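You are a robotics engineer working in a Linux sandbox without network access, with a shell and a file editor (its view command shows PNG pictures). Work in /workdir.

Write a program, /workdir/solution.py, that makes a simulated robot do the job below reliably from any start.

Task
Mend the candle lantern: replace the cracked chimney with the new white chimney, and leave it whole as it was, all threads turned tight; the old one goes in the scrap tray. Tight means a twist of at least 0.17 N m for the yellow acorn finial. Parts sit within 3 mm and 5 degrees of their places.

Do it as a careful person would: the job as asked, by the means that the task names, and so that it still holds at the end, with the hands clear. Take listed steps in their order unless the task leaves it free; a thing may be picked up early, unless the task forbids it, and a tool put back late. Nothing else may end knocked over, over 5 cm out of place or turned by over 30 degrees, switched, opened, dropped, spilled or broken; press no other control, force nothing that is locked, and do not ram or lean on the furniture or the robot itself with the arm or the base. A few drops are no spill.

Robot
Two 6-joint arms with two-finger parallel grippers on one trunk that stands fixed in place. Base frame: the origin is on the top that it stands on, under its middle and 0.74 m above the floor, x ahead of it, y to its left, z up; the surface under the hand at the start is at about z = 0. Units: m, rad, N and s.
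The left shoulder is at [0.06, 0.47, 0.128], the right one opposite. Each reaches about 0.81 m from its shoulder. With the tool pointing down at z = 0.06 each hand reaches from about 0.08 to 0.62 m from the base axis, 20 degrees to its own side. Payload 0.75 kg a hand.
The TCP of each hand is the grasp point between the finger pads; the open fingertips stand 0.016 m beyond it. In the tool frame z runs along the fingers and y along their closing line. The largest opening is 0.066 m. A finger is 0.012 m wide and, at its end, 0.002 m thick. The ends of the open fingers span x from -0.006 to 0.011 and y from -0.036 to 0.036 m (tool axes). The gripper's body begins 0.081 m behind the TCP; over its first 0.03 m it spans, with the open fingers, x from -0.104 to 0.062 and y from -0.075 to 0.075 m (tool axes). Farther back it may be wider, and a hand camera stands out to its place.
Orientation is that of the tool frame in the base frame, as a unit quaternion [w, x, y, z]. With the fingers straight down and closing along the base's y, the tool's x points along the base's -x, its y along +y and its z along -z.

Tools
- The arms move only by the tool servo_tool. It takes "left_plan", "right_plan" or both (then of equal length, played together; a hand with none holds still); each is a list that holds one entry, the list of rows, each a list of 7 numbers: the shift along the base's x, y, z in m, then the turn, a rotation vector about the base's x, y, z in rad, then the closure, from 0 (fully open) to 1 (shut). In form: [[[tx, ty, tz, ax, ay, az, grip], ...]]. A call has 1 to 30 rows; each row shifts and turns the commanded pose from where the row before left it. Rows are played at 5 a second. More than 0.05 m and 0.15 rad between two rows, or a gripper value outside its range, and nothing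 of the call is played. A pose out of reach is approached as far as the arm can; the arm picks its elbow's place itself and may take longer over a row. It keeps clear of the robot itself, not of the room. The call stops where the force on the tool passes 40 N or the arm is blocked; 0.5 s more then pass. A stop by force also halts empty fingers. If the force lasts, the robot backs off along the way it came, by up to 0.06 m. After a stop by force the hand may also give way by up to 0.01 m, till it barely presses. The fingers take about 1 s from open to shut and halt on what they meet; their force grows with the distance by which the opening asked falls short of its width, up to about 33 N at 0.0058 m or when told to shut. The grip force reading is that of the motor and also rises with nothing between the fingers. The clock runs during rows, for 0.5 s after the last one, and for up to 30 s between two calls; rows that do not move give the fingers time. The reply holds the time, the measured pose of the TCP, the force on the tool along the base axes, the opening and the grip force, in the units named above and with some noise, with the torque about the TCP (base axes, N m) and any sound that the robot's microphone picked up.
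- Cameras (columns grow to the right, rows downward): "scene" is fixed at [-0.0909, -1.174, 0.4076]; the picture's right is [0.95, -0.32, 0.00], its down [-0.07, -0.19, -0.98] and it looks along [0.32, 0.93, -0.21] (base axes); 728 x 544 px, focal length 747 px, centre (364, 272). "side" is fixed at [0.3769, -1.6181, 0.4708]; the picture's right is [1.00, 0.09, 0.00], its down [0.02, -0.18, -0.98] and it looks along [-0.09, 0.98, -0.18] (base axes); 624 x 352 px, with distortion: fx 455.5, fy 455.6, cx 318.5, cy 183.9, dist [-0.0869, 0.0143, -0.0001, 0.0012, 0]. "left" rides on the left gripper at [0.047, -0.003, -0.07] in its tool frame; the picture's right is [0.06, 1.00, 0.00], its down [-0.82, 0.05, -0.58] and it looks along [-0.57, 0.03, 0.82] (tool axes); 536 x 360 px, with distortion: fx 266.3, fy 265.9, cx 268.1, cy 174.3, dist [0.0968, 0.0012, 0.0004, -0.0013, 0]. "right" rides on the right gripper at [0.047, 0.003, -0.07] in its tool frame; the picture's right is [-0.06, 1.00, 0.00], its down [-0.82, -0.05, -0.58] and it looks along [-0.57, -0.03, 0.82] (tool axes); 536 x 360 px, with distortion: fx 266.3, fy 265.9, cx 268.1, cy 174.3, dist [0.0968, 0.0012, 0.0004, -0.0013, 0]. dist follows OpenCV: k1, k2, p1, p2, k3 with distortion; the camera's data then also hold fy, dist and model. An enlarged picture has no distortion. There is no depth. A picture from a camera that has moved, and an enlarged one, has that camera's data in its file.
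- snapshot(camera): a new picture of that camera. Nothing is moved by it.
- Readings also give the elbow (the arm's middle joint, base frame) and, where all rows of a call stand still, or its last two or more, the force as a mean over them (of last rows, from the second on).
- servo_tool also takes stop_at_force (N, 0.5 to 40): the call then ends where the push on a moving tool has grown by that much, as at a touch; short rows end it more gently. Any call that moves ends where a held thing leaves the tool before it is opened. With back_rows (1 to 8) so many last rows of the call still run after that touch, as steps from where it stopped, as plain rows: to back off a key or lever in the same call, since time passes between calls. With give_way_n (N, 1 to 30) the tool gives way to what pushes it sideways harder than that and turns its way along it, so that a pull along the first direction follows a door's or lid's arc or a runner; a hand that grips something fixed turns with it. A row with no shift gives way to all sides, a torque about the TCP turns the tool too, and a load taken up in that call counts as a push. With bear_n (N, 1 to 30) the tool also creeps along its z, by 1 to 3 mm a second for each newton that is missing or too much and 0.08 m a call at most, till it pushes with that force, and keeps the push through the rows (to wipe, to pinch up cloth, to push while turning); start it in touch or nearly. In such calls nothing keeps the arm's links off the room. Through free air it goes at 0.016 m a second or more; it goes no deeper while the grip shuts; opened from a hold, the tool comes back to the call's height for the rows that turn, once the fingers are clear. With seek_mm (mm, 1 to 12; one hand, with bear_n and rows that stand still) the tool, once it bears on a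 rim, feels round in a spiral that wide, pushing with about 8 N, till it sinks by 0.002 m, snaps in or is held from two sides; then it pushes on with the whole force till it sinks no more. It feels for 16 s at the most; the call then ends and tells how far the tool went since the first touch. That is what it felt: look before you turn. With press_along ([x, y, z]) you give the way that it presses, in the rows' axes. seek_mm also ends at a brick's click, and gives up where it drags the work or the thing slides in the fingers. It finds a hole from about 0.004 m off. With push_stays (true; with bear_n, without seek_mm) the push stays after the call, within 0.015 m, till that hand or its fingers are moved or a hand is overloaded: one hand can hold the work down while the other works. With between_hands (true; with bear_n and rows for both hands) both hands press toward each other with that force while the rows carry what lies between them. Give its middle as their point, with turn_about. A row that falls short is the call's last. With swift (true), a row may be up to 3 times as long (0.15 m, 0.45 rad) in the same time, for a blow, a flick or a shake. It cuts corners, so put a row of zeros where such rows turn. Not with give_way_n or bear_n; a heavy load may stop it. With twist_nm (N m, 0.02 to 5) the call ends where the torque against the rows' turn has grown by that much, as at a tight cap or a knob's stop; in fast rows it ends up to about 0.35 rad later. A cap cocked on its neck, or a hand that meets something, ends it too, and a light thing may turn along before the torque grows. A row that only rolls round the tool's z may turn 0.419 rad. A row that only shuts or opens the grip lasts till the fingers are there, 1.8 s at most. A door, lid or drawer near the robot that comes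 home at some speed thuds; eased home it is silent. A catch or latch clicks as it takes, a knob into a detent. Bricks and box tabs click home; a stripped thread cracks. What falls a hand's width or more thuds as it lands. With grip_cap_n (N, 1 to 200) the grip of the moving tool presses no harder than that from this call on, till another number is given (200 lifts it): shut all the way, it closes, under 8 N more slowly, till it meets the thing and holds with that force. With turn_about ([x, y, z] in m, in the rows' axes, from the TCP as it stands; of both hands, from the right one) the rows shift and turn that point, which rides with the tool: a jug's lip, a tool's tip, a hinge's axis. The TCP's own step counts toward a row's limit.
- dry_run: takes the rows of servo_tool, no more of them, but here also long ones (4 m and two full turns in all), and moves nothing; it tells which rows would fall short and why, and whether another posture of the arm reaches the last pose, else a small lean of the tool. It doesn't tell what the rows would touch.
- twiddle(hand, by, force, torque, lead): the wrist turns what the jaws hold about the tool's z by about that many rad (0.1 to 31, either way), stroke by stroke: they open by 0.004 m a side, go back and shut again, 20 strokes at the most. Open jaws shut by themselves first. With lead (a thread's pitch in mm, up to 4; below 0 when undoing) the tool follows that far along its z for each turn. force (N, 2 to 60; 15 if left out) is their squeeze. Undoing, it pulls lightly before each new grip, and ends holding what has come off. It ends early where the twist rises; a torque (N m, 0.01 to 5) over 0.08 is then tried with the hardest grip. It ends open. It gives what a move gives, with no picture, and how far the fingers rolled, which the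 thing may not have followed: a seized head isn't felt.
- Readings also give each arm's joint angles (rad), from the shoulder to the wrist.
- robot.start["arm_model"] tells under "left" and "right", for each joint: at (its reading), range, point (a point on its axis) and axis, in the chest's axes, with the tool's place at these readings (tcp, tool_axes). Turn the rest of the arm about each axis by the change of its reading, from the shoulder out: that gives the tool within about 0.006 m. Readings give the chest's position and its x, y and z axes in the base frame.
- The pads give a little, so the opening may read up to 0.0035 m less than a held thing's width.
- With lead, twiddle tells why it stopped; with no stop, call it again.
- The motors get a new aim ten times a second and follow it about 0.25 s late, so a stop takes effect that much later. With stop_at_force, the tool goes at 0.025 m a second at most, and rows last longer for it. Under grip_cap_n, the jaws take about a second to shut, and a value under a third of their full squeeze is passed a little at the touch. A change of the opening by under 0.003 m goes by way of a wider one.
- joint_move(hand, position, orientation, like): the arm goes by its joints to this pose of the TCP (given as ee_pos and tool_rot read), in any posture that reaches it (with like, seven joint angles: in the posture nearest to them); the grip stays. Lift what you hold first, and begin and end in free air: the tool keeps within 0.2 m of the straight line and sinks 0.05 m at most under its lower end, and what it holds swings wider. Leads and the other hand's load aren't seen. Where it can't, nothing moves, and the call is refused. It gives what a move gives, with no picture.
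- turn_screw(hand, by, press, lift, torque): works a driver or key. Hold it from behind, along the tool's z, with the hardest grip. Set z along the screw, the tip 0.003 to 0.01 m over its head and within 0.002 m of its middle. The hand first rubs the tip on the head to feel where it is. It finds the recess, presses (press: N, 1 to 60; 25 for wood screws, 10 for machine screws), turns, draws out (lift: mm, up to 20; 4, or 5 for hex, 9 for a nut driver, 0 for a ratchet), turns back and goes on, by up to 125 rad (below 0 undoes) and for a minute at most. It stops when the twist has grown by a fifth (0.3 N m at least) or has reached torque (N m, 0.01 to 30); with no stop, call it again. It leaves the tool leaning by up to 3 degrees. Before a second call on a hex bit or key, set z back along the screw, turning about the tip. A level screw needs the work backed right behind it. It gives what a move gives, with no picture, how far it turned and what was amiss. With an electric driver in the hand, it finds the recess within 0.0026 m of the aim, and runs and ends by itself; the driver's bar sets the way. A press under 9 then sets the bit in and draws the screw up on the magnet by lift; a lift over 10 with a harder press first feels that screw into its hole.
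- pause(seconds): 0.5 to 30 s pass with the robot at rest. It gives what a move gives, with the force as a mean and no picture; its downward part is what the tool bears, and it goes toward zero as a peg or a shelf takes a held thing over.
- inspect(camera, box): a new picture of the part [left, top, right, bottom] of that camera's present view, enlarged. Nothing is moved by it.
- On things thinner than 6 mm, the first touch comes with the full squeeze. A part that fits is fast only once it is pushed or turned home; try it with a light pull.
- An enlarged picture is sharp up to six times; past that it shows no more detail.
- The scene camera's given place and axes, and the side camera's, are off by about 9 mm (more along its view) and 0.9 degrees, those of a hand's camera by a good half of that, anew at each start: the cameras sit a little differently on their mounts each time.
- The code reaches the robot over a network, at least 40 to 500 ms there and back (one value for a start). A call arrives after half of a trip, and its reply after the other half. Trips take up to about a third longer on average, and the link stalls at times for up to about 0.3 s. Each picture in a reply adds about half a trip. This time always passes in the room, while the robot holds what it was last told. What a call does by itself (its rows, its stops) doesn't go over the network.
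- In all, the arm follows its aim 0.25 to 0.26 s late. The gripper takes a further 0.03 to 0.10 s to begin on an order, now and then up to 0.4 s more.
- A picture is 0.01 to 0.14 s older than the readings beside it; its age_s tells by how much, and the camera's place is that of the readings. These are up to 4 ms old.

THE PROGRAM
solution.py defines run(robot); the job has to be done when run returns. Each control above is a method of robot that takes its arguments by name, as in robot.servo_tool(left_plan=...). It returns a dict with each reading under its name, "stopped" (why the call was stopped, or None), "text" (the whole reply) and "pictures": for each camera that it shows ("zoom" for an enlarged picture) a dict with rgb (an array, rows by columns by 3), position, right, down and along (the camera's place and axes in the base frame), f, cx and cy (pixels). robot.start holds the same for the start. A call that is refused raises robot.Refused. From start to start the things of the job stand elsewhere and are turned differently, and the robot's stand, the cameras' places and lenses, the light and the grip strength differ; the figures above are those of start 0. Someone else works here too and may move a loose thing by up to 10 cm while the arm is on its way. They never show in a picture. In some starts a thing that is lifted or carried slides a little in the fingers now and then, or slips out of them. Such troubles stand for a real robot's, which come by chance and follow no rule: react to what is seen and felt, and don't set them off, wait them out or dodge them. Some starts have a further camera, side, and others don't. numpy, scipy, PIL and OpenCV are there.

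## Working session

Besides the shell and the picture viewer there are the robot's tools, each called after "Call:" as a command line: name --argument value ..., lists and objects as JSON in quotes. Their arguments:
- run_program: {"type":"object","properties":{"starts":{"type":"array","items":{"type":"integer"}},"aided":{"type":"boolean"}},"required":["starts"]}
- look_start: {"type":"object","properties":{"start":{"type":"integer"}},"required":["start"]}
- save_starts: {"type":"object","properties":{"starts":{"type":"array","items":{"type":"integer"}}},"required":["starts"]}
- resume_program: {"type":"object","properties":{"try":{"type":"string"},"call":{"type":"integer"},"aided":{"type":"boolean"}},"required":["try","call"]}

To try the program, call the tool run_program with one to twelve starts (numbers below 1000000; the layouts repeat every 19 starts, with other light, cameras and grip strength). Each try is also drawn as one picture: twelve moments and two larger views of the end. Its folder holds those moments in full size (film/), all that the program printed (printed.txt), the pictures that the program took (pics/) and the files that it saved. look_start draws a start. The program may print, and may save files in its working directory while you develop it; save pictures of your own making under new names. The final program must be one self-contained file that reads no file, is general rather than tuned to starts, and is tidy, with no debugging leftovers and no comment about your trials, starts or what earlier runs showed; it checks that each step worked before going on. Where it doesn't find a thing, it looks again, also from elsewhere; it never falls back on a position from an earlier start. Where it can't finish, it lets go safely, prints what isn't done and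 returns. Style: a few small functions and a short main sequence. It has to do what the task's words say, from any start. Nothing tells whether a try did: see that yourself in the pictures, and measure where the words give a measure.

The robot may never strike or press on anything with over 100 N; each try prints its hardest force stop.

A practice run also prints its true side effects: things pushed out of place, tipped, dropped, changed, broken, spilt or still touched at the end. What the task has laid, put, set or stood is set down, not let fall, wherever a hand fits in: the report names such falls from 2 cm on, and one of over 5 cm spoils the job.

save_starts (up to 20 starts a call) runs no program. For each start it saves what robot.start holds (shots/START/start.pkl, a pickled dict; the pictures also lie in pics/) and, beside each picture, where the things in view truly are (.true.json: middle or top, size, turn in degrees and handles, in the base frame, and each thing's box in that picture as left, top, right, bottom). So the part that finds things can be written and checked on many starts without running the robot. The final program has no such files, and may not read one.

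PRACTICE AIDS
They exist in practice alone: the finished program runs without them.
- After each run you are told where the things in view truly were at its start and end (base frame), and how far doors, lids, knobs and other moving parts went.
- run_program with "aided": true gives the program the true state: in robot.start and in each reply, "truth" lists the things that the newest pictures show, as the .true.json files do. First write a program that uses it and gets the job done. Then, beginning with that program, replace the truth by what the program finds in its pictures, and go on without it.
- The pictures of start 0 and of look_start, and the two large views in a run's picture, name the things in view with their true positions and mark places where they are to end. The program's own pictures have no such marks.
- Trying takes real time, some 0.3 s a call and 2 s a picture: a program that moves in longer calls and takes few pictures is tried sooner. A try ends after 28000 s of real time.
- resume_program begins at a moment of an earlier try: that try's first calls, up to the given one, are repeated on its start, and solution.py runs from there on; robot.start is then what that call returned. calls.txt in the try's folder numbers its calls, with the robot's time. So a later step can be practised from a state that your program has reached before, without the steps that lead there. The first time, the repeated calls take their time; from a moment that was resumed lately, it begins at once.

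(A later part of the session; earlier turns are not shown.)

```bash
cd /workdir && sed -n 345,680p job.py; cat dev.py exp_main.py exp_touch.py
```

```text
def release(arm):
    arm.let_go()
    arm.rise(CRUISE)


def set_down(arm, goal):
    arm.travel(goal)
    arm.move(arm.eased(raised(goal, 0.04)))
    measure_grip(arm)
    if lower(arm, goal, 0.008) > 0.007:
        raise Trouble(f'something is in the way of the {arm.load.name}')
    release(arm)


def free_place(bench, arm, part):
    """The best place on the table for a part and for the hand round it, and how good it is."""
    ahead = 0.33 if part.model is FINIAL else 0.48
    margins = [bench.room - max(part.radius + 0.015, 0.06), away_from(0) - 0.15, ahead - CELLS[..., 0],
               0.14 - abs(arm.distance(CELLS) - 0.39)]
    for other in bench.standing(part):
        beside = 0.115 if other.height > part.hold + 0.06 else max(part.radius + 0.015, 0.035)
        margins.append(away_from(other.place) - other.radius - beside)
    if part.model is FINIAL and bench.roof.mounted:
        margins.append(away_from(free_place(bench, roof_arm(bench), bench.roof)[0]) - 0.11)
    merit = np.minimum(np.min(margins, 0), 0.015) - 0.02 * away_from(bench.lantern.place)
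    return CELLS[np.unravel_index(merit.argmax(), merit.shape)], merit.max()


def roof_arm(bench):
    """The arm that reaches the lantern's ring and has room to lay the roof aside."""
    def merit(arm):
        return free_place(bench, arm, bench.roof)[1] - 0.25 * max(arm.distance(bench.lantern.place) - 0.49, 0)
    return max(bench.arms, key=merit)


def park(bench, arm):
    """Stand the load on a free place; a place where that fails is not tried again."""
    place, merit = free_place(bench, arm, arm.load)
    if merit < -0.03:
        raise Trouble(f'there is no room for the {arm.load.name}')
    askew = 0 if arm.load.round else heading(-arm.tool()[:, 0]) - arm.bearing(arm.tool()[:3, 3])
    try:
        set_down(arm, arm.turned(place, arm.bearing(place) + askew))
    except Trouble:
        bench.room = np.minimum(bench.room, away_from(place) + 0.03)
        raise


# ---------------------------------------------------------------- the lantern as a whole

def carry_lantern(bench, goal):
    """Lift the whole lantern by its ring, just clear of the table, and stand it at a pose nearby."""
    lantern = bench.lantern
    arm = bench.arm_for(lantern.place, goal[:3, 3])
    locate(bench, arm, lantern)
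    grasp(arm, lantern, grip_for(bench, arm, lantern))
    arm.settle(arm.eased(raised(level(lantern.pose), lantern.cruise)), 0.004)
    arm.move(arm.eased(raised(goal, lantern.cruise)), 0.008)
    lower(arm, goal, lantern.cruise)
    release(arm)
    locate(bench, arm, lantern)
    if norm((lantern.place - goal[:3, 3])[:2]) > 0.012:
        raise Trouble('the lantern did not come to its place')


def draw_near(bench):
    """If a finial is too far off for a hand to turn it from straight above, bring the lantern nearer."""
    def farthest(places):
        posts = apply(upright([0, 0, 0], lantern.yaw), POSTS)
        return np.max([np.min([arm.distance(places + post) for arm in bench.arms], 0) for post in posts], 0)
    lantern = bench.lantern
    locate(bench, bench.arm_for(lantern.place), lantern)
    if farthest(lantern.place) > 0.522:
        bench.home = lantern.pose if bench.home is None else bench.home
        margin = np.min([bench.room - 0.095, away_from(bench.new.place) - 0.135, away_from(0) - 0.16], 0)
        cost = away_from(lantern.place) + 3 * np.maximum(farthest(CELLS) - 0.508, 0) + 6 * np.maximum(-margin, 0)
        carry_lantern(bench, upright(CELLS[np.unravel_index(cost.argmin(), cost.shape)], lantern.yaw))


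def put_back(bench):
    if bench.home is not None and norm((bench.home - bench.lantern.pose)[:2, 3]) > 0.025:
        carry_lantern(bench, upright(bench.home[:3, 3] * [1, 1, 0], heading(bench.home[:, 0])))


# ---------------------------------------------------------------- threads

STROKE, PITCH = 5.8, 0.00125
THREAD, TURNS = 0.007, 6.2      # how far a finial rises and turns till it is free
TURNING, WINDING = 0.026, 0.038     # least heights over the roof at which the shut and the open hand clear the ring
TIGHT = 0.23                    # twist in N m to which it is turned home


def wind(arm, way):
    """Turn the wrist to where it has a whole stroke ahead: way 1 screws on, -1 off."""
    arm.roll(-way * STROKE / 2 - arm.sense * (arm.aim[5] + arm.offsets[5]))


def regrip(arm, finial, way):
    """Open, wind the wrist back above the finial, centre the fingers on it and close. Gives how far it is undone."""
    if arm.load:
        arm.let_go()
    arm.move(frame(finial.place + [0, 0, WINDING] - arm.tool()[:3, 3]) @ arm.tool())
    wind(arm, way)
    refine(arm, finial)
    if finial.screwed_down is None:
        finial.screwed_down = finial.place[2]
    undone = finial.place[2] - finial.screwed_down
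    hold = max(finial.hold, TURNING - undone)
    arm.settle(downward(finial.place + [0, 0, hold], arm.bearing(finial.place) + way * STROKE / 2), 0.001)
    close_on(arm, finial)
    return undone


def bear_down(arm, depth, anchor):
    """Press on the finial so that the lantern does not turn along, and check its creep from the anchor."""
    back = np.clip(anchor - arm.held()[:3, 3], -0.002, 0.002)
    arm.move(frame([*back[:2], -depth]) @ arm.tool(), free=False)


def go_to_finial(bench, finial):
    arm = bench.arm_for(bench.seat(finial)[:3, 3])
    locate(bench, arm, bench.lantern)
    undone = 0 if finial.screwed_down is None else np.clip(finial.place[2] - finial.screwed_down, 0, THREAD)
    finial.pose = raised(bench.seat(finial), undone)
    hover(arm, finial, grip_for(bench, arm, finial))
    return arm


def comes_off(bench, arm, finial):
    """Raise the finial a little. True if the roof stays behind; otherwise it is lowered again."""
    start, drift = arm.tool(), (arm.held() - bench.seat(finial))[:3, 3] * [1, 1, 0]
    arm.move(raised(start, 0.014), 0.004, free=False)
    picture, prior = arm.look(), frame(drift) @ level(bench.lantern.pose)
    shape = shifted(STAND + shifted(ROOF, ROOF_SEAT), -finial.seat)
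    fits = [fit(picture, shape, prior @ frame(finial.seat), [0.004, 0.004, 0.01, 0.06, 0.06, 0.15], 18,
                start=raised(prior, by) @ frame(finial.seat)) for by in (0, 0.006, 0.012)]
    pose, quality = max(fits, key=lambda pair: pair[1])
    if quality < 0.4 or arm.held()[2, 3] - pose[2, 3] < THREAD + 0.005:
        arm.move(start, 0.004, free=False)
        return False
    bench.lantern.pose = level(pose) @ frame(-finial.seat)
    bench.set_mounted(finial, False)
    return True


def unscrew(bench, finial):
    """Turn a finial off, bearing on it all the while, and stand it on the table."""
    if not finial.mounted:
        return
    arm = go_to_finial(bench, finial)
    anchor = finial.place
    for _ in range(12):
        undone = regrip(arm, finial, -1)
        bear_down(arm, 0.001 if finial.turned else 0.006, anchor)
        arm.roll(-STROKE, PITCH)
        finial.turned += STROKE / (2 * np.pi)
        if finial.turned > TURNS and undone > THREAD - 1.5 * PITCH and comes_off(bench, arm, finial):
            return park(bench, arm)
    raise Trouble('the finial does not come off')


def sight_stud(arm, place, facing):
    """Where a stud stands, measured with the finial held beside it."""
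    arm.settle(arm.eased(arm.turned(place + 0.018 * unit(facing) + [0, 0, 0.021], facing)), 0.002)
    measure_grip(arm)
    picture, steps = arm.look(), np.arange(-3, 4) * 0.0025
    fits = [fit(picture, STUD, frame(place), [0.004, 0.004, 0.0005, 0.003, 0.003, 0.001], 5, start=frame(place + [x, y, 0]))
            for x in steps for y in steps]
    pose, quality = max(fits, key=lambda pair: pair[1])
    if quality < 0.55:
        raise Trouble('a stud is not to be seen')
    return np.r_[pose[:2, 3], place[2]]


def first_turn(bench, arm, finial, goal):
    """Stand the finial lightly on its stud and turn it once. True if that drew it down or made it fast."""
    descend(arm, raised(goal, THREAD + 0.004), 0.0005)
    for height in (THREAD, THREAD - 0.004):
        arm.move(arm.eased(raised(goal, height)), free=False)
    before = arm.held()[:3, 3]
    if norm((before - goal[:3, 3])[:2]) > 0.001 or before[2] - goal[2, 3] > THREAD + 0.003:
        return False
    bench.set_mounted(finial, True)
    jammed = arm.roll(STROKE, 0, twist_nm=0.1)
    moved = arm.held()[:3, 3] - before
    return (not jammed and moved[2] < -0.0008 and norm(moved[:2]) < 0.002) or not comes_off(bench, arm, finial)


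def start_thread(bench, finial):
    """Fetch a finial and start it on its stud."""
    arm = bench.arm_for(bench.seat(finial)[:3, 3], finial.place)
    fetch(bench, arm, finial)
    locate(bench, arm, bench.lantern)
    place = np.r_[bench.seat(finial)[:2, 3], finial.screwed_down]
    facing = arm.bearing(place) + STROKE / 2
    arm.travel(arm.turned(place, arm.bearing(place)))
    for miss in (0, 0, *(0.001 * unit(facing + angle) for angle in (0, 2.1, 4.2))):
        arm.move(arm.eased(raised(level(arm.held()), place[2] + 0.025 - arm.held()[2, 3])))
        wind(arm, 1)
        place = sight_stud(arm, place, facing)
        if norm(arm.grip[2, :2]) > 0.08:
            raise Trouble('the finial lies askew in the fingers')
        if first_turn(bench, arm, finial, arm.turned(place + miss, facing)):
            return arm
    raise Trouble('the finial does not go on its stud')


def screw_on(bench, finial):
    arm = go_to_finial(bench, finial) if finial.mounted else start_thread(bench, finial)
    anchor = finial.place if arm.load is None else arm.held()[:3, 3]
    for _ in range(10):
        undone = regrip(arm, finial, 1)
        last = undone < 2 * PITCH
        bear_down(arm, 0.004 if last else 0.001, anchor)
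        if arm.roll(STROKE, -PITCH, 0.1 if last else 0.4, twist_nm=0.1):
            return tighten(arm, finial, anchor)
    raise Trouble('the finial does not take its thread')


def tighten(arm, finial, anchor):
    for depth in (0.009, 0.012, 0.015):
        if regrip(arm, finial, 1) > 0.002:
            raise Trouble('the finial is stuck above the roof')
        bear_down(arm, depth, anchor)
        if arm.roll(0.5, 0, 0.02, twist_nm=TIGHT):
            return release(arm)
    raise Trouble('the finial does not get tight')


# ---------------------------------------------------------------- roof and chimneys

def take_roof_off(bench):
    if bench.roof.mounted:
        arm = bench.alone(roof_arm(bench))
        pick(bench, arm, bench.roof)
        park(bench, arm)


def in_tray(bench, arm):
    locate(bench, arm, bench.old)
    locate(bench, arm, bench.tray)
    return (abs(apply(inv(bench.tray.pose), bench.old.place)[:2]) < [0.04, 0.06]).all()


def scrap_old_chimney(bench):
    old, tray = bench.old, bench.tray
    arm = bench.arm_for(tray.place)
    if old.mounted or not in_tray(bench, arm):
        locate(bench, arm, tray)
        pick(bench, arm, old)
        set_down(arm, arm.turned(tray.place + [0, 0, 0.004], arm.bearing(tray.place)))
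        if not in_tray(bench, arm):
            raise Trouble('the cracked chimney is not in the tray')


def seat_new_chimney(bench):
    new = bench.new
    arm = bench.arm_for(bench.lantern.place, new.place)
    fetch(bench, arm, new)
    locate(bench, arm, bench.lantern)
    arm.travel(bench.seat(new))
    refine(arm, bench.lantern)
    for height in (0.155, 0.08, 0.025):
        arm.settle(arm.eased(raised(bench.seat(new), height)), 0.002)
    measure_grip(arm)
    refine(arm, bench.lantern)
    if lower(arm, bench.seat(new), 0.013, 0.001) > 0.005:
        raise Trouble('the white chimney does not go into its seat')
    bench.set_mounted(new, True)
    release(arm)


def put_roof_on(bench):
    roof, lantern = bench.roof, bench.lantern
    arm = bench.arm_for(lantern.place, roof.place)
    locate(bench, arm, lantern)
    above = raised(bench.seat(roof), 0.025) @ grip_for(bench, arm, roof)
    arm.travel(above)
    arm.move(arm.eased(above))
    refine(arm, lantern)
    goal = bench.seat(roof)
    fetch(bench, arm, roof)
    locate(bench, arm, lantern)
    if norm((lantern.place - goal[:3, 3])[:2]) > 0.01:
        raise Trouble('the lantern has moved')
    arm.travel(goal)
    measure_grip(arm)
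    for miss in [0, *(0.002 * unit(angle) for angle in np.arange(6) * np.pi / 3)]:
        if lower(arm, frame(np.zeros(3) + miss) @ goal, 0.024, 0.0007) < 0.004:
            bench.set_mounted(roof, True)
            return release(arm)
    raise Trouble('the roof does not go over its studs')


# ---------------------------------------------------------------- the job

def note_fall(bench, part):
    """A part that was lost in the air is looked for below: in its seat, or on the table."""
    if norm((part.place - bench.seat(part)[:3, 3])[:2]) < 0.02:
        bench.set_mounted(part, True)
    else:
        part.pose = upright(part.place * [1, 1, 0], part.yaw)


def clear_hands(bench):
    """Stand what the hands hold on the table, or leave it on the lantern, and lift them."""
    for arm in bench.arms:
        for _ in range(4):
            with suppress(Trouble):
                if arm.load in bench.parts and not arm.load.mounted:
                    arm.rise(arm.load.cruise)
                    park(bench, arm)
        with suppress(Trouble):
            if arm.load and not arm.load.mounted:
                below = level(arm.held())
                lower(arm, raised(below, -below[2, 3]), below[2, 3] + 0.002)
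        with suppress(Trouble):
            release(arm) if arm.load else arm.rise(CRUISE)
    for part in bench.standing():
        if part in bench.parts and part.place[2] > 0.012:
            note_fall(bench, part)


def persist(bench, step, *parts):
    """Do a step; where it goes wrong, clear the hands and do it again."""
    for tries_left in range(4, -1, -1):
        try:
            return step(bench, *parts)
        except Trouble as trouble:
            print(f'{step.__name__}: {trouble}')
            clear_hands(bench)
            if not tries_left:
                raise

# ---- dev helpers
import pickle, time, sys, os, traceback
np.set_printoptions(precision=4,suppress=True,linewidth=200)
LOG=open('log.txt','w')
def say(*a): print(*a,file=LOG,flush=True)
class Rec:
    def __init__(s,robot): s.r=robot; s.start=robot.start; s.Refused=robot.Refused; s.truth=robot.start.get('truth'); s.n=0; s.np=0; s.t=0
    def __getattr__(s,name):
        def f(**k):
            t=time.time(); r=getattr(s.r,name)(**k); s.n+=1; s.t=r.get('clock',s.t)
            if r.get('pictures'):
                s.truth=r.get('truth')
                with open('truth.txt','a') as ft: print(s.n,s.t,[(t['name'],t['centre'],t['tilt'],t['yaw']) for t in s.truth or [] if 'centre' in t],file=ft)
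            if name not in('snapshot','inspect','dry_run'):
                h=k.get('hand') or ('left' if 'left_plan' in k else 'right')
                extra={a:b for a,b in k.items() if not a.endswith('_plan') and a not in('hand','position','orientation','like')}
                say(f'        [{s.n}] {name[:5]} {h[0]} t={r["clock"]}',extra or '','p',r[h+'_ee_pos'],'q',r[h+'_joint angles'][3:4]+r[h+'_joint angles'][5:],'F',r[h+'_contact_force'],'Tz',r[h+'_wrist_torque'][2],'w',r[h+'_grip_width'],r[h+'_grip_force'],('STOP '+r['stopped']) if r['stopped'] else ('STOP '+r['text'][r['text'].index('out of reach'):][:150] if 'out of reach' in r['text'] else ''),r.get('sound') or '')
            return r
        return f
def show(pose):
    return 'p%s tilt%s yaw%.1f'%((pose[:3,3]*1e3).round(1),np.degrees(pose[:2,2]).round(1),np.degrees(heading(pose[:,0])))
def brief(x):
    if isinstance(x,(Thing,Arm)): return x.name
    if isinstance(x,np.ndarray) and x.shape==(4,4): return show(x)
    if isinstance(x,np.ndarray) and x.size<7: return str((x*1e3).round(1))
    if isinstance(x,(float,np.floating)): return '%.4f'%x
    if isinstance(x,(int,bool,np.bool_,str)): return str(x)
    if isinstance(x,tuple): return '('+', '.join(map(brief,x))+')'
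    return ''
G={'depth':0,'robot':None}
NAMES={'lantern':'black candle lantern','roof':'round lantern roof','finial':'yellow acorn finial'}
def truth_of(thing):
    T=[t for t in (G['robot'].truth or []) if t['name']==NAMES.get(thing.name,thing.name) and 'centre' in t]
    if not T or thing.pose is None: return ''
    t=min(T,key=lambda t:norm(np.array(t['centre'][:2])-thing.place[:2]))
    return 'TRUE %s z%s tilt%s yaw%s'%(t['centre'][:2],t['foot_top_z'][0],t['tilt'],t['yaw'])
def traced(f,name):
    def g(*a,**k):
        pad='  '*G['depth']; say(pad+'>',name,*map(brief,a),'t=%s n=%d'%(G['robot'].t,G['robot'].n)); G['depth']+=1
        try: r=f(*a,**k)
        except Trouble as e: say(pad+'!',name,'TROUBLE',e); raise
        finally: G['depth']-=1
        extra=[show(x.pose)+' '+truth_of(x) for x in a if isinstance(x,Thing) and x.pose is not None and name in('recognise','refine','recognise_tray')]
        if name=='descend': extra=[str(((a[1]-a[0].held())[:3,3]*1e3).round(1))]
        if name=='measure_grip': extra=['held',show(a[0].held()),'intool',show(frame(turn=[0,np.pi,0])@a[0].grip)]; a[0].load.pose=a[0].held(); extra.append(truth_of(a[0].load))
        if r is not None or extra: say(pad+'<',name,brief(r),*extra)
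        return r
    g.__name__=name
    return g
_fit=fit
def fit(*a,**k):
    r=_fit(*a,**k)
    if a[1] is STUD: return r
    say('        fit q=%.2f'%r[1],show(r[0]),'pic',getattr(a[0],'n','')); return r
_look=Arm.look
def look(self,*a,**k):
    p=_look(self,*a,**k); p.n=G['robot'].n
    os.makedirs('looks',exist_ok=True)
    pickle.dump(dict(rgb=p.rgb.astype(np.uint8),focal=p.focal,centre=p.centre,dist=p.dist,pose=p.pose,tool=self.tool(),opening=p.opening,arm=self.name,load=self.load and self.load.name,grip=self.grip,truth=G['robot'].truth,angles=p.angles),open(f'looks/{p.n:04d}.pkl','wb'))
    return p
Arm.look=look
for _n in 'note_fall comes_off sight_stud recognise_tray carry_lantern draw_near put_back go_to_finial lift_off start_thread take_roof_off scrap_old_chimney seat_new_chimney put_roof_on clear_hands survey calibrate chart recognise locate refine measure_grip hover grasp first_turn descend close_on pick lower set_down park regrip unscrew find_offsets tray_pose grip_for screw_on tighten mount seat_roof seat_chimney scrap shift_lantern locate_tray check_whole stand_up'.split():
    if _n in globals(): globals()[_n]=traced(globals()[_n],_n)
_play=Arm.play
def play(self,path,**k):
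    try: return _play(self,path,**k)
    finally:
        with open('plays.txt','a') as f: print(G['robot'].n,int(self.name=='left'),int(bool(self.load)),*np.r_[self.aim,self.angles(),self.droop,self.chain(self.angles())[1].T@np.r_[self.reading('contact_force'),self.reading('wrist_torque')]].round(5),file=f)
        if G.get('trail'):
            tau=self.chain(self.angles())[1].T@np.r_[self.reading('contact_force'),self.reading('wrist_torque')]
            say('           trail',((self.aim-self.angles())*1e3).round(1),'slack',(self.droop*1e3).round(0),'tau',tau.round(2))
Arm.play=play
_move=Arm.move
def move(self,goal,*a,**k):
    q0=self.angles(); w=self.posture(goal)-self.offsets-q0; sl=self.droop.copy(); aim=self.aim.copy()
    _move(self,goal,*a,**k)
    with open('moves.txt','a') as f: print(G['robot'].n,int(self.name=='left'),int(bool(self.load)),int(G.get('settling',0)),*np.r_[q0,w,sl,self.angles()-q0,self.aim-aim].round(5),file=f)
Arm.move=move
_settle=Arm.settle
def settle(self,goal,*a,**k):
    n=G['robot'].n; G['settling']=1; r=_settle(self,goal,*a,**k); G['settling']=0; say('      settle',r,G['robot'].n-n,(gap(goal,self.tool())*1e3).round(1)); return r
Arm.settle=settle
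_support=Arm.support
def support(self):
    r=_support(self); say('          support %.1f z %.1f'%(r,self.held()[2,3]*1e3)); return r
Arm.support=support
def checkpoint(robot,name,obj):
    import types; m=types.ModuleType(__name__); m.__dict__.update(globals()); sys.modules[__name__]=m
    class P(pickle.Pickler):
        def persistent_id(s,o):
            if o is robot: return 'robot'
            for k in('SLEEVE','STAND_PROBES','TRAY','FINIAL','ROOF','CHIMNEY','STAND','FINIAL_PROBES','ROOF_PROBES','CHIMNEY_PROBES','WHOLE_PROBES'):
                if o is globals()[k]: return k
    with open(f'ck_{name}.pkl','wb') as f: P(f).dump((robot.n,obj))
    say('CHECKPOINT',name,robot.n)
def restore(robot,path):
    class U(pickle.Unpickler):
        def persistent_load(s,o): return robot if o=='robot' else globals()[o]
        def find_class(s,m,n): return globals()[n] if n in globals() and not m.startswith(('numpy','scipy')) else super().find_class(m,n)
    robot.n,obj=U(open(path,'rb')).load()
    for a in obj.arms:
        if not hasattr(a,'droop'): a.droop=a.aim-a.angles()-a.slack
    return obj
def steps(b):
    return [(survey,),(draw_near,),*((unscrew,f) for f in b.finials),(take_roof_off,),(scrap_old_chimney,),(seat_new_chimney,),(put_roof_on,),*((screw_on,f) for f in b.finials),(put_back,)]
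RESUME=None
def run(robot):
    robot=G['robot']=Rec(robot); first=0
    if RESUME: b=restore(robot,'/workdir/runs/%s/ck_%d.pkl'%RESUME); first=RESUME[1]+1
    else: b=Bench(robot)
    try:
        for k,step in list(enumerate(steps(b)))[first:]:
            persist(b,*step); checkpoint(robot,str(k),b)
        for a in b.arms: a.travel(resting(a))
    except Exception: say(traceback.format_exc()); print(traceback.format_exc()[-300:])
def run(robot):
    robot=G['robot']=Rec(robot); b=Bench(robot)
    try:
        persist(b,survey); persist(b,draw_near)
        for finial in b.finials[1:]:
            persist(b,unscrew,finial)
            for rep in range(2):
                arm=start_thread(b,finial); anchor=arm.held()[:3,3]
                for k in range(4):
                    print('undone %.4f'%regrip(arm,finial,-1),end=' '); bear_down(arm,0.001,anchor); arm.roll(-STROKE,PITCH); regrip(arm,finial,-1); bear_down(arm,0.001,anchor); arm.roll(-STROKE/2,PITCH/2)
                    if not comes_off(b,arm,finial): print('still on'); regrip(arm,finial,-1); arm.roll(-STROKE,PITCH); assert comes_off(b,arm,finial)
                    if k==3 or rep==1: break
                    place=np.r_[b.seat(finial)[:2,3],finial.screwed_down]; facing=arm.bearing(place)+STROKE/2
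                    for _ in range(4):
                        arm.move(arm.eased(raised(level(arm.held()), place[2] + 0.025 - arm.held()[2, 3]))); wind(arm,1); place=sight_stud(arm,place,facing)
                        ok=first_turn(b,arm,finial,arm.turned(place,facing)); print(ok,end=' ')
                        if ok: break
                print(); park(b,arm); break
    except Exception: say(traceback.format_exc()); print(traceback.format_exc()[-300:])
```

```bash
cd /workdir && cat lg.sh tr.sh; grep -n -E "start_thread|first_turn|descend|measure_grip|TROUBLE|sight_stud|comes_off" runs/036_start49/log.txt | cut -c1-260 | tail -40
```

```text
# lg.sh RUN FROM TO : log lines between call numbers
python3 - "$@" <<'P'
import sys,re
run,a,b=sys.argv[1],int(sys.argv[2]),int(sys.argv[3]); quiet=len(sys.argv)>4; n=0
for l in open(f'/workdir/runs/{run}/log.txt'):
    m=re.match(r'\s*\[(\d+)\]',l)
    if m: n=int(m[1])
    if a<=n<=b:
        if quiet and (m or 'fit q' in l or 'grip_for' in l or 'support' in l): continue
        if re.match(r'\s*> (refine|recognise|grip_for|close_on|measure_grip)',l): continue
        l=re.sub(r' t=[\d.]+','',l.rstrip()); l=l.replace('servo ','').replace('the commanded pose is now the measured one','')
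        l=re.sub(r' q \[[^\]]*, ([^\],]*)\]',r' r\1',l); l=re.sub(r'^\s+',lambda m:' '*(len(m[0])//2),l)
        print(l[:210])
P
# tr.sh RUN K BEFORE AFTER: log round the K-th trouble
n=$(python3 - "$1" "$2" <<'P'
import sys,re
n=0;k=0
for l in open(f'/workdir/runs/{sys.argv[1]}/log.txt'):
    m=re.match(r'\s*\[(\d+)\]',l)
    if m: n=int(m[1])
    if l.startswith('!'):
        k+=1
        if k==int(sys.argv[2]): print(n); break
P
)
sh lg.sh $1 $((n-$3)) $((n+$4)) | cut -c1-165
273:      > measure_grip left t=292.5 n=136
281:      < measure_grip 0.0026 held p[170.7 228.5  33.8] tilt[ 3.6 -7.4] yaw-92.4 intool p[  0.9   0.  -23.8] tilt[7.6 0.3] yaw-27.6 TRUE [0.171, 0.23] z0.036 tilt1 yaw-108.0
283:        > descend left p[172. 228.   8.] tilt[0. 0.] yaw-92.6 0.0030 t=292.5 n=137
289:        < descend  [-0.1  0.1  0.5]
305:> start_thread  finial t=319.6 n=151
336:    > measure_grip left t=352.2 n=168
344:    < measure_grip 0.0020 held p[173.2 228.5 242.9] tilt[ 3.1 -7.8] yaw-84.3 intool p[ -0.    0.3 -23.9] tilt[ 8.2 -0.8] yaw-19.9 TRUE [0.172, 0.229] z0.245 tilt0 yaw-109.0
361:  > sight_stud left [168.8  63.5 161.1] 1.5911 t=375.7 n=179
364:    > measure_grip left t=378.9 n=180
372:    < measure_grip -0.0016 held p[167.   82.2 182.8] tilt[-0.9 -7.5] yaw71.8 intool p[  0.3   0.2 -22.3] tilt[1.  0.3] yaw-19.7 TRUE [0.165, 0.081] z0.181 tilt9 yaw46.0
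373:  < sight_stud [168.7  62.3 161.1]
374:  > first_turn  left finial p[168.7  62.3 161.1] tilt[0. 0.] yaw71.5 t=378.9 n=182
375:    > descend left p[168.7  62.3 172.1] tilt[0. 0.] yaw71.5 0.0005 t=378.9 n=182
386:    < descend  [-0.4 -0.2 -2.2]
389:  < first_turn False
392:  > sight_stud left [168.7  62.3 161.1] 1.5911 t=400.2 n=194
395:    > measure_grip left t=402.4 n=195
403:    < measure_grip 0.0058 held p[167.3  81.6 176.2] tilt[0.4 0.7] yaw71.5 intool p[  1.3   0.2 -28.1] tilt[ 1.6 -0. ] yaw-19.7 TRUE [0.166, 0.081] z0.177 tilt6 yaw46.0
404:  < sight_stud [168.7  62.6 161.1]
405:  > first_turn  left finial p[168.7  62.6 161.1] tilt[0. 0.] yaw71.5 t=402.4 n=197
406:    > descend left p[168.7  62.6 172.1] tilt[0. 0.] yaw71.5 0.0005 t=402.4 n=197
412:    < descend  [ 0.2 -0.2 -0.4]
416:    > comes_off  left finial t=420.1 n=204
421:    < comes_off True
422:  < first_turn False
425:  > sight_stud left [168.7  62.6 161.1] 1.5911 t=429.3 n=208
428:    > measure_grip left t=431.5 n=209
436:    < measure_grip -0.0002 held p[169.9  79.3 180.6] tilt[0.1 1. ] yaw71.5 intool p[  0.9   0.2 -27.9] tilt[ 2.7 -0.1] yaw-19.7 TRUE [0.168, 0.079] z0.182 tilt6 yaw46.0
437:  < sight_stud [169.1  62.  161.1]
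438:  > first_turn  left finial p[169.   63.  161.1] tilt[0. 0.] yaw71.5 t=431.5 n=211
439:    > descend left p[169.   63.  172.1] tilt[0. 0.] yaw71.5 0.0005 t=431.5 n=211
445:    < descend  [-0.1  0.1 -0.7]
448:  < first_turn False
451:  > sight_stud left [169.1  62.  161.1] 1.5911 t=446.2 n=219
454:    > measure_grip left t=448.3 n=220
462:    < measure_grip 0.0069 held p[167.3  83.5 174.6] tilt[-0.3 -7.6] yaw71.1 intool p[  4.9   0.3 -35. ] tilt[-4.8  0.3] yaw-19.7 TRUE [0.166, 0.079] z0.176 tilt17 yaw44.0
463:  < sight_stud [168.7  61.9 161.1]
464:! start_thread TROUBLE the finial lies askew in the fingers
467:    arm=start_thread(b,finial); anchor=arm.held()[:3,3]
471:  File "solution.py", line 1164, in start_thread
```

```bash
cd /workdir && grep -n -E "^ *(> start_thread|< first_turn|< descend|< measure_grip|< sight_stud|< comes_off|! )" runs/036_start51/log.txt | cut -c1-230
```

```text
260:  < comes_off True
276:      < measure_grip -0.0001 held p[344.1 142.4  36.3] tilt[ 0.6 -0.1] yaw-45.1 intool p[  0.9  -0.1 -22. ] tilt[-0.1  0.1] yaw4.0 TRUE [0.343, 0.144] z0.036 tilt1 yaw-61.0
284:        < descend  [-0.7  0.1 -0.7]
298:> start_thread  finial t=284.8 n=147
337:    < measure_grip -0.0001 held p[343.8 144.6 245. ] tilt[ 0.2 -0.8] yaw-42.9 intool p[  0.8  -0.  -22.5] tilt[ 0.8 -0.4] yaw6.4 TRUE [0.342, 0.147] z0.245 tilt0 yaw-61.0
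360:    < measure_grip -0.0001 held p[172.9  65.6 182.7] tilt[-0.6  0.6] yaw98.1 intool p[  0.7  -0.1 -22.3] tilt[1.3 0.3] yaw6.4 TRUE [0.17, 0.068] z0.182 tilt0 yaw80.0
361:  < sight_stud [174.2  47.5 160.6]
370:    < descend  [0.2 0.1 2.6]
374:  < first_turn True
412:< comes_off True
426:  < measure_grip 0.0013 held p[172.3  67.1 181.2] tilt[-0.5  0.5] yaw69.6 intool p[  0.2  -0.1 -23.5] tilt[0.8 0.6] yaw-21.6 TRUE [0.169, 0.07] z0.181 tilt0 yaw47.0
427:< sight_stud [172.8  47.  160.6]
445:  < descend  [-0.3  0.1 -1.1]
449:< first_turn True
487:< comes_off True
501:  < measure_grip -0.0000 held p[167.7  64.2 183.3] tilt[-0.3  0.1] yaw40.9 intool p[  0.5  -0.2 -24.1] tilt[-0.1  0.3] yaw-49.8 TRUE [0.165, 0.067] z0.183 tilt0 yaw18.0
502:< sight_stud [171.5  46.2 160.6]
510:  < descend  [ 0.2  0.2 -1.4]
514:< first_turn True
552:< comes_off True
567:  < measure_grip -0.0005 held p[169.9  62.6 181.8] tilt[-0.6  0.1] yaw12.9 intool p[  0.1  -0.2 -21.2] tilt[0.  0.6] yaw-77.6 TRUE [0.167, 0.065] z0.182 tilt0 yaw-13.0
568:< sight_stud [170.6  44.9 160.6]
582:  < descend  [-0.4  0.1  1. ]
586:< first_turn True
623:< comes_off True
638:    < measure_grip -0.0001 held p[343.7 143.6  34.1] tilt[ 1.2 -0.5] yaw-154.9 intool p[  0.9  -0.3 -23.5] tilt[0.2 0.8] yaw-105.8 TRUE [0.343, 0.146] z0.034 tilt1 yaw177.0
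646:      < descend  [ 0.6 -0.1  1.2]
797:  < comes_off True
813:      < measure_grip 0.0007 held p[  78.6 -154.6   38.6] tilt[-0.7  0.8] yaw-57.1 intool p[  0.7   0.3 -21.7] tilt[0.4 0.5] yaw-143.2 TRUE [0.076, -0.152] z0.039 tilt0 yaw-56.0
821:        < descend  [0.3 0.6 0.2]
835:> start_thread  finial t=752.4 n=436
874:    < measure_grip -0.0005 held p[  78.7 -153.3  242.4] tilt[-0.   0.6] yaw-51.1 intool p[  0.6   0.2 -22. ] tilt[0.4 0.4] yaw-137.4 TRUE [0.077, -0.151] z0.243 tilt0 yaw-55.0
895:    < measure_grip 0.0001 held p[199.5 -67.7 183.1] tilt[-0.1 -0.5] yaw98.8 intool p[  0.6   0.1 -22.1] tilt[0.9 0.5] yaw-137.4 TRUE [0.197, -0.065] z0.183 tilt1 yaw95.0
896:  < sight_stud [211.4 -53.2 160.6]
909:    < descend  [ 0.1  0.2 -2. ]
913:  < first_turn True
952:< comes_off True
966:  < measure_grip 0.0030 held p[202.7 -69.1 179.9] tilt[-3.4 -6.1] yaw71.4 intool p[  0.9   0.  -25.9] tilt[6.7 0.5] yaw-164.4 TRUE [0.2, -0.066] z0.182 tilt0 yaw73.0
967:< sight_stud [214.2 -53.3 160.6]
975:  < descend  [-0.2 -0.2  0.2]
984:  < comes_off True
985:< first_turn False
999:  < measure_grip -0.0009 held p[204.1 -68.7 180.8] tilt[-0.5  0.9] yaw71.5 intool p[  1.6   0.3 -25.1] tilt[ 6.1 -0.4] yaw-164.4 TRUE [0.202, -0.063] z0.181 tilt6 yaw73.0
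1000:< sight_stud [215.8 -51.7 160.6]
1014:  < descend  [ 0.4  0.3 -1.5]
1017:< first_turn False
1031:  < measure_grip -0.0006 held p[205.1 -67.1 179.1] tilt[1.2 1.4] yaw71.4 intool p[  3.1   0.3 -24.6] tilt[ 4.6 -0.2] yaw-164.4 TRUE [0.204, -0.062] z0.179 tilt6 yaw74.0
1032:< sight_stud [215.4 -51.2 160.6]
1041:  < descend  [ 0.3 -0.1  1.1]
1045:< first_turn True
1083:< comes_off True
1097:  < measure_grip 0.0038 held p[204.8 -69.4 175.6] tilt[-3.6 -5.7] yaw43.5 intool p[  1.1   0.1 -27.4] tilt[6.6 0.4] yaw167.7 TRUE [0.202, -0.066] z0.178 tilt0 yaw42.0
1098:< sight_stud [217.1 -53.4 160.6]
1106:  < descend  [0.3 0.2 1.7]
1116:  < comes_off False
1117:< first_turn True
1154:< comes_off True
1168:  < measure_grip 0.0030 held p[205.7 -68.6 177.4] tilt[-1.  -0.8] yaw15.8 intool p[  0.9   0.1 -27.8] tilt[ 1. -0.] yaw140.2 TRUE [0.203, -0.066] z0.177 tilt1 yaw11.0
1169:< sight_stud [217.4 -53.1 160.6]
1182:  < descend  [-0.3 -0.1  0.3]
1191:  < comes_off True
1192:< first_turn False
1206:  < measure_grip 0.0051 held p[207.4 -68.6 176.9] tilt[-3.9 -5.3] yaw15.7 intool p[  1.1   0.2 -32.9] tilt[7.8 0.1] yaw140.0 TRUE [0.205, -0.065] z0.179 tilt0 yaw10.0
1207:< sight_stud [217.4 -53.4 160.6]
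1220:  < descend  [ 0.1  0.1 -2.3]
1229:  < comes_off True
1230:< first_turn False
```

```bash
cd /workdir && sed -n 273,281p runs/036_start49/log.txt | cut -c1-200; sed -n 336,464p runs/036_start49/log.txt | grep -v "^ *> " | cut -c1-220
```

```text
      > measure_grip left t=292.5 n=136
        fit q=0.90 p[170.8 228.1  59.2] tilt[ 0.3 -1. ] yaw-92.2 pic 137
        fit q=0.90 p[170.9 227.9  59. ] tilt[ 0.5 -1.5] yaw-92.2 pic 137
        fit q=0.92 p[171.  227.7  58.8] tilt[ 0.8 -1.9] yaw-92.2 pic 137
        fit q=0.45 p[172.1 226.1  52.5] tilt[-11.3  24.1] yaw-95.2 pic 137
        fit q=0.41 p[170.7 228.6  59. ] tilt[-4.6 10.5] yaw-92.7 pic 137
        fit q=0.93 p[172.1 225.5  56.6] tilt[ 3.6 -7.4] yaw-92.4 pic 137
        fit q=0.21 p[171.2 227.9  60.4] tilt[ 10.7 -24.9] yaw-95.3 pic 137
      < measure_grip 0.0026 held p[170.7 228.5  33.8] tilt[ 3.6 -7.4] yaw-92.4 intool p[  0.9   0.  -23.8] tilt[7.6 0.3] yaw-27.6 TRUE [0.171, 0.23] z0.036 tilt1 yaw-108.0
        fit q=0.93 p[173.2 227.9 268.2] tilt[ 0.  -1.4] yaw-84.1 pic 169
        fit q=0.93 p[173.3 227.7 268.1] tilt[ 0.1 -1.7] yaw-84.1 pic 169
        fit q=0.21 p[172.2 227.9 256.3] tilt[ 0.2 -0.1] yaw-84.1 pic 169
        fit q=0.42 p[173.9 226.8 262.7] tilt[-11.9  24.4] yaw-86.4 pic 169
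        fit q=0.42 p[172.7 228.8 268.5] tilt[-6.7 10.7] yaw-84.4 pic 169
        fit q=0.95 p[174.4 225.3 265.6] tilt[ 3.1 -7.8] yaw-84.3 pic 169
        fit q=0.24 p[173.8 227.3 269.2] tilt[ 10.  -25.6] yaw-86.8 pic 169
    < measure_grip 0.0020 held p[173.2 228.5 242.9] tilt[ 3.1 -7.8] yaw-84.3 intool p[ -0.    0.3 -23.9] tilt[ 8.2 -0.8] yaw-19.9 TRUE [0.172, 0.229] z0.245 tilt0 yaw-109.0
  < pick 0.0020
        [170] servo l t=356.4  p [0.1753, 0.0656, 0.2683] q [1.288, 1.588, 0.023] F [-1.7, 7.6, -3.5] Tz 0.02 w 0.0235 32.5  
        [171] joint l t=357.3  p [0.1753, 0.0655, 0.2685] q [1.288, 1.588, 0.023] F [-0.9, 4.1, -3.0] Tz 0.01 w 0.0235 32.8  
        fit q=0.43 p[196.5   7.1   2.5] tilt[ 0.  -0.1] yaw-95.4 pic 172
    < recognise False p[196.4   7.2   0.5] tilt[0. 0.] yaw-94.6 TRUE [0.194, 0.009] z0.0 tilt0 yaw-94.0
        [173] servo l t=363.0  p [0.0547, 0.1302, 0.2753] q [1.567, 1.597, 0.956] F [-0.4, -5.5, 0.1] Tz -0.01 w 0.0235 33.5  
        [174] joint l t=364.0  p [0.0545, 0.131, 0.2749] q [1.571, 1.597, 0.956] F [-0.5, -7.3, 3.4] Tz 0.0 w 0.0235 32.8  
        fit q=0.95 p[195.6   7.6  -0.3] tilt[ 0.3 -0.1] yaw-94.4 pic 175
    < recognise True p[195.6   7.6  -0.3] tilt[ 0.3 -0.1] yaw-94.4 TRUE [0.194, 0.009] z0.0 tilt0 yaw-94.0
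        [176] servo l t=369.8  p [0.1655, 0.0667, 0.2695] q [1.309, 1.578, 0.031] F [-2.0, 7.4, -5.1] Tz 0.05 w 0.0235 33.1  
        [177] joint l t=370.8  p [0.1656, 0.0662, 0.2693] q [1.307, 1.578, 0.031] F [-2.3, 7.7, -5.6] Tz 0.02 w 0.0235 33.2  
        [178] servo l t=373.3  p [0.1675, 0.0642, 0.2126] q [1.504, 1.384, 0.017] F [2.6, -7.9, 2.0] Tz -0.01 w 0.0235 33.3  
        [179] servo l t=375.7  p [0.1666, 0.0652, 0.2116] q [1.51, 1.384, 2.92] F [1.8, -9.4, 3.8] Tz 0.06 w 0.0235 33.1  
        [180] servo l t=378.9  p [0.1658, 0.0775, 0.2076] q [1.309, 1.714, 2.95] F [-2.6, 7.7, -4.3] Tz -0.01 w 0.0235 32.8  
      settle True 1 [ 1.5 -0.5  0.9 -5.4 -0.  -9. ]
        fit q=0.95 p[166.6  81.9 203.8] tilt[-0.8 -1.5] yaw71.8 pic 181
        fit q=0.95 p[166.6  81.9 203.8] tilt[-0.8 -1.4] yaw71.9 pic 181
        fit q=0.19 p[165.5  82.1 191. ] tilt[0.2 0.1] yaw71.9 pic 181
        fit q=0.48 p[166.2  83.2 200.4] tilt[  0.6 -27.5] yaw69.8 pic 181
        fit q=0.97 p[166.6  79.2 205.6] tilt[-0.9 -7.5] yaw71.8 pic 181
        fit q=0.74 p[166.5  85.2 202.1] tilt[0.5 9.8] yaw71.3 pic 181
        fit q=0.46 p[166.5  83.  204. ] tilt[-0.4 27.1] yaw69.0 pic 181
    < measure_grip -0.0016 held p[167.   82.2 182.8] tilt[-0.9 -7.5] yaw71.8 intool p[  0.3   0.2 -22.3] tilt[1.  0.3] yaw-19.7 TRUE [0.165, 0.081] z0.181 tilt9 yaw46.0
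  < sight_stud [168.7  62.3 161.1]
        [183] servo l t=382.9  p [0.1684, 0.0599, 0.2065] q [1.339, 1.585, 2.925] F [2.5, -10.7, 3.2] Tz -0.01 w 0.0235 33.0  
      settle True 1 [-0.8  0.7 -0.4 -0.4 -3.5  0.6]
        [184] servo l t=384.5  p [0.1677, 0.0601, 0.2035] q [1.349, 1.574, 2.929] F [3.9, -9.7, 2.2] Tz 0.01 w 0.0235 33.6  
        [185] servo l t=386.1  p [0.1669, 0.061, 0.1995] q [1.367, 1.562, 2.929] F [1.7, -10.4, 3.3] Tz 0.03 w 0.0235 32.9  
        [186] servo l t=387.6  p [0.1669, 0.0608, 0.1969] q [1.375, 1.552, 2.929] F [2.3, -6.5, 4.9] Tz 0.01 w 0.0235 32.7  
        [187] servo l t=389.2  p [0.1669, 0.0612, 0.2034] q [1.354, 1.574, 2.929] F [-0.9, 0.2, -4.2] Tz -0.02 w 0.0235 32.6  
      settle True 1 [ 0.7 -0.6  2.7 -2.7 -2.7 -0.1]
        [188] servo l t=390.8  p [0.1674, 0.0591, 0.2034] q [1.356, 1.562, 2.929] F [0.6, -4.6, 0.0] Tz 0.02 w 0.0235 32.5  
        [189] servo l t=392.4  p [0.1688, 0.061, 0.2008] q [1.365, 1.56, 2.927] F [0.7, -3.2, 2.4] Tz 0.0 w 0.0235 33.0  
        [190] servo l t=393.9  p [0.1681, 0.0607, 0.1993] q [1.367, 1.559, 2.929] F [1.3, -0.9, 3.2] Tz 0.0 w 0.0235 32.8  
    < descend  [-0.4 -0.2 -2.2]
        [191] servo l t=395.5  p [0.1677, 0.0603, 0.1969] q [1.386, 1.536, 2.925] F [1.4, -5.4, 10.6] Tz 0.03 w 0.0235 33.2  
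        [192] servo l t=397.1  p [0.1678, 0.0591, 0.1961] q [1.389, 1.525, 2.927] F [0.7, -4.4, 14.4] Tz -0.02 w 0.0235 33.3  
  < first_turn False
        [193] servo l t=399.2  p [0.168, 0.0595, 0.2111] q [1.321, 1.6, 2.927] F [-2.4, 8.0, -3.7] Tz 0.01 w 0.0235 33.4  
        [194] servo l t=400.2  p [0.168, 0.0595, 0.2114] q [1.319, 1.602, 2.927] F [-2.3, 7.7, -4.7] Tz -0.06 w 0.0235 33.1  
        [195] servo l t=402.4  p [0.1666, 0.0789, 0.207] q [1.433, 1.555, 2.918] F [2.8, -8.9, 4.0] Tz 0.0 w 0.0235 33.0  
      settle True 1 [ 0.9 -0.3  0.1  3.1 -1.7  0.6]
        fit q=0.97 p[167.4  81.5 199.6] tilt[0.4 0. ] yaw71.5 pic 196
        fit q=0.97 p[167.4  81.8 199.3] tilt[0.4 0.5] yaw71.5 pic 196
        fit q=1.00 p[167.4  81.9 199.2] tilt[0.4 0.7] yaw71.5 pic 196
        fit q=0.17 p[165.4  82.4 201.4] tilt[  1.4 -27.2] yaw68.9 pic 196
        fit q=0.85 p[167.5  78.  203.4] tilt[ 0.4 -6.8] yaw71.3 pic 196
        fit q=0.28 p[167.2  80.5 201.9] tilt[-1.4 12.7] yaw71.1 pic 196
        fit q=0.24 p[167.7  79.8 203.7] tilt[-1.1 27.6] yaw69.2 pic 196
    < measure_grip 0.0058 held p[167.3  81.6 176.2] tilt[0.4 0.7] yaw71.5 intool p[  1.3   0.2 -28.1] tilt[ 1.6 -0. ] yaw-19.7 TRUE [0.166, 0.081] z0.177 tilt6 yaw46.0
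  < sight_stud [168.7  62.6 161.1]
        [198] servo l t=406.4  p [0.1686, 0.0606, 0.212] q [1.318, 1.609, 2.929] F [-1.8, 8.1, -4.0] Tz -0.04 w 0.0235 33.1  
      settle True 1 [-1.  -1.1 -0.1  0.5  2.   1.4]
        [199] servo l t=408.0  p [0.1672, 0.0585, 0.2099] q [1.318, 1.602, 2.932] F [-0.3, -1.2, 2.9] Tz -0.01 w 0.0235 33.0  
        [200] servo l t=409.6  p [0.1676, 0.0587, 0.2065] q [1.328, 1.592, 2.932] F [1.1, -7.7, 2.9] Tz 0.02 w 0.0235 32.6  
        [201] servo l t=411.2  p [0.1674, 0.0596, 0.2033] q [1.34, 1.585, 2.932] F [2.0, -8.4, 2.9] Tz -0.01 w 0.0235 32.5  
    < descend  [ 0.2 -0.2 -0.4]
        [202] servo l t=412.8  p [0.1675, 0.0592, 0.1989] q [1.356, 1.567, 2.932] F [1.8, -6.9, 2.9] Tz 0.0 w 0.0235 32.7  
        [203] servo l t=414.3  p [0.1675, 0.0587, 0.1963] q [1.368, 1.552, 2.932] F [2.0, -5.0, 9.0] Tz -0.01 w 0.0235 33.1  
        [204] servo l t=420.1 {'twist_nm': 0.1} p [0.1671, 0.0592, 0.1967] q [1.37, 1.552, -2.859] F [-0.9, 2.7, -0.1] Tz -0.02 w 0.0235 32.9  
        [205] servo l t=422.7  p [0.1674, 0.0595, 0.2089] q [1.328, 1.593, -2.861] F [0.4, 2.3, -4.6] Tz -0.04 w 0.0235 32.8  
        fit q=0.95 p[168.4  62.3 160.1] tilt[0.1 0.4] yaw-92.7 pic 206
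        fit q=0.95 p[168.4  62.3 160.1] tilt[0.1 0.4] yaw-92.7 pic 206
        fit q=0.95 p[168.4  62.3 160.1] tilt[0.1 0.4] yaw-92.7 pic 206
    < comes_off True
  < first_turn False
        [207] servo l t=425.5  p [0.1677, 0.0603, 0.2163] q [1.302, 1.623, -2.866] F [-2.8, 8.9, -4.0] Tz -0.03 w 0.0235 33.6  
        [208] servo l t=429.3  p [0.1684, 0.0594, 0.216] q [1.292, 1.632, 2.918] F [-3.1, 7.6, -4.8] Tz -0.03 w 0.0235 32.8  
        [209] servo l t=431.5  p [0.169, 0.0765, 0.2112] q [1.393, 1.59, 2.92] F [2.2, -9.5, 3.4] Tz -0.01 w 0.0235 32.9  
      settle True 1 [-1.6  1.   1.6 -3.4  0.5  0. ]
        fit q=0.98 p[169.9  79.7 203.6] tilt[0.1 1. ] yaw71.5 pic 210
        fit q=0.98 p[169.9  79.8 203.4] tilt[0.1 1.4] yaw71.5 pic 210
        fit q=0.98 p[169.9  80.  203.2] tilt[0.  1.8] yaw71.5 pic 210
        fit q=0.49 p[169.4  84.1 194.3] tilt[  0.5 -27.6] yaw69.0 pic 210
        fit q=0.45 p[170.   79.4 203. ] tilt[  3.1 -10.8] yaw71.3 pic 210
        fit q=0.98 p[169.8  82.3 201.3] tilt[-0.1  7.4] yaw71.3 pic 210
        fit q=0.23 p[169.8  80.1 204.2] tilt[-2.4 26.9] yaw69.2 pic 210
    < measure_grip -0.0002 held p[169.9  79.3 180.6] tilt[0.1 1. ] yaw71.5 intool p[  0.9   0.2 -27.9] tilt[ 2.7 -0.1] yaw-19.7 TRUE [0.168, 0.079] z0.182 tilt6 yaw46.0
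  < sight_stud [169.1  62.  161.1]
        [212] servo l t=435.2  p [0.167, 0.0607, 0.2123] q [1.299, 1.635, 2.936] F [-1.4, 8.7, -4.2] Tz -0.01 w 0.0234 33.0  
      settle True 1 [ 0.9 -0.9 -0.6  0.4 -1.7 -1. ]
        [213] servo l t=436.7  p [0.1677, 0.0601, 0.2098] q [1.307, 1.623, 2.927] F [0.0, -2.9, 3.4] Tz 0.01 w 0.0234 33.1  
        [214] servo l t=438.3  p [0.1682, 0.0599, 0.2066] q [1.312, 1.618, 2.934] F [-0.2, -1.6, 3.1] Tz -0.02 w 0.0234 33.4  
        [215] servo l t=439.9  p [0.1681, 0.0597, 0.2034] q [1.323, 1.606, 2.934] F [1.4, -5.2, 4.2] Tz -0.03 w 0.0234 33.5  
    < descend  [-0.1  0.1 -0.7]
        [216] servo l t=441.5  p [0.1679, 0.0594, 0.2009] q [1.333, 1.595, 2.934] F [0.1, -2.6, 6.8] Tz 0.03 w 0.0231 33.1  
        [217] servo l t=443.0  p [0.1679, 0.0583, 0.1998] q [1.342, 1.58, 2.934] F [1.1, -4.5, 15.6] Tz -0.02 w 0.023 33.1  
  < first_turn False
        [218] servo l t=445.2  p [0.1679, 0.0583, 0.2159] q [1.274, 1.651, 2.934] F [-2.2, 9.4, -4.9] Tz -0.01 w 0.023 33.2  
        [219] servo l t=446.2  p [0.1679, 0.0582, 0.2161] q [1.267, 1.658, 2.93] F [-2.2, 7.9, -4.5] Tz 0.0 w 0.023 33.0  
        [220] servo l t=448.3  p [0.1665, 0.0759, 0.2121] q [1.374, 1.614, 2.925] F [2.6, -10.4, 2.2] Tz -0.01 w 0.023 33.2  
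      settle True 1 [ 1.3  0.9  0.5 -1.2 -0.6  3.5]
        fit q=0.93 p[167.2  80.4 197.4] tilt[-0.3 -7.6] yaw71.1 pic 221
        fit q=0.83 p[167.3  81.3 196.4] tilt[-0.1 -6.2] yaw71.2 pic 221
        fit q=0.80 p[167.3  81.6 196.1] tilt[-0.  -5.7] yaw71.2 pic 221
        fit q=0.30 p[165.6  79.3 199.6] tilt[  1.4 -26.7] yaw69.1 pic 221
        fit q=0.89 p[167.5  77.5 200.6] tilt[  0.2 -12.4] yaw70.9 pic 221
        fit q=0.42 p[167.2  78.2 202.1] tilt[-0.2 13.2] yaw70.8 pic 221
        fit q=0.34 p[167.4  78.4 202.5] tilt[ 1.1 27.1] yaw68.7 pic 221
    < measure_grip 0.0069 held p[167.3  83.5 174.6] tilt[-0.3 -7.6] yaw71.1 intool p[  4.9   0.3 -35. ] tilt[-4.8  0.3] yaw-19.7 TRUE [0.166, 0.079] z0.176 tilt17 yaw44.0
  < sight_stud [168.7  61.9 161.1]
! start_thread TROUBLE the finial lies askew in the fingers
```

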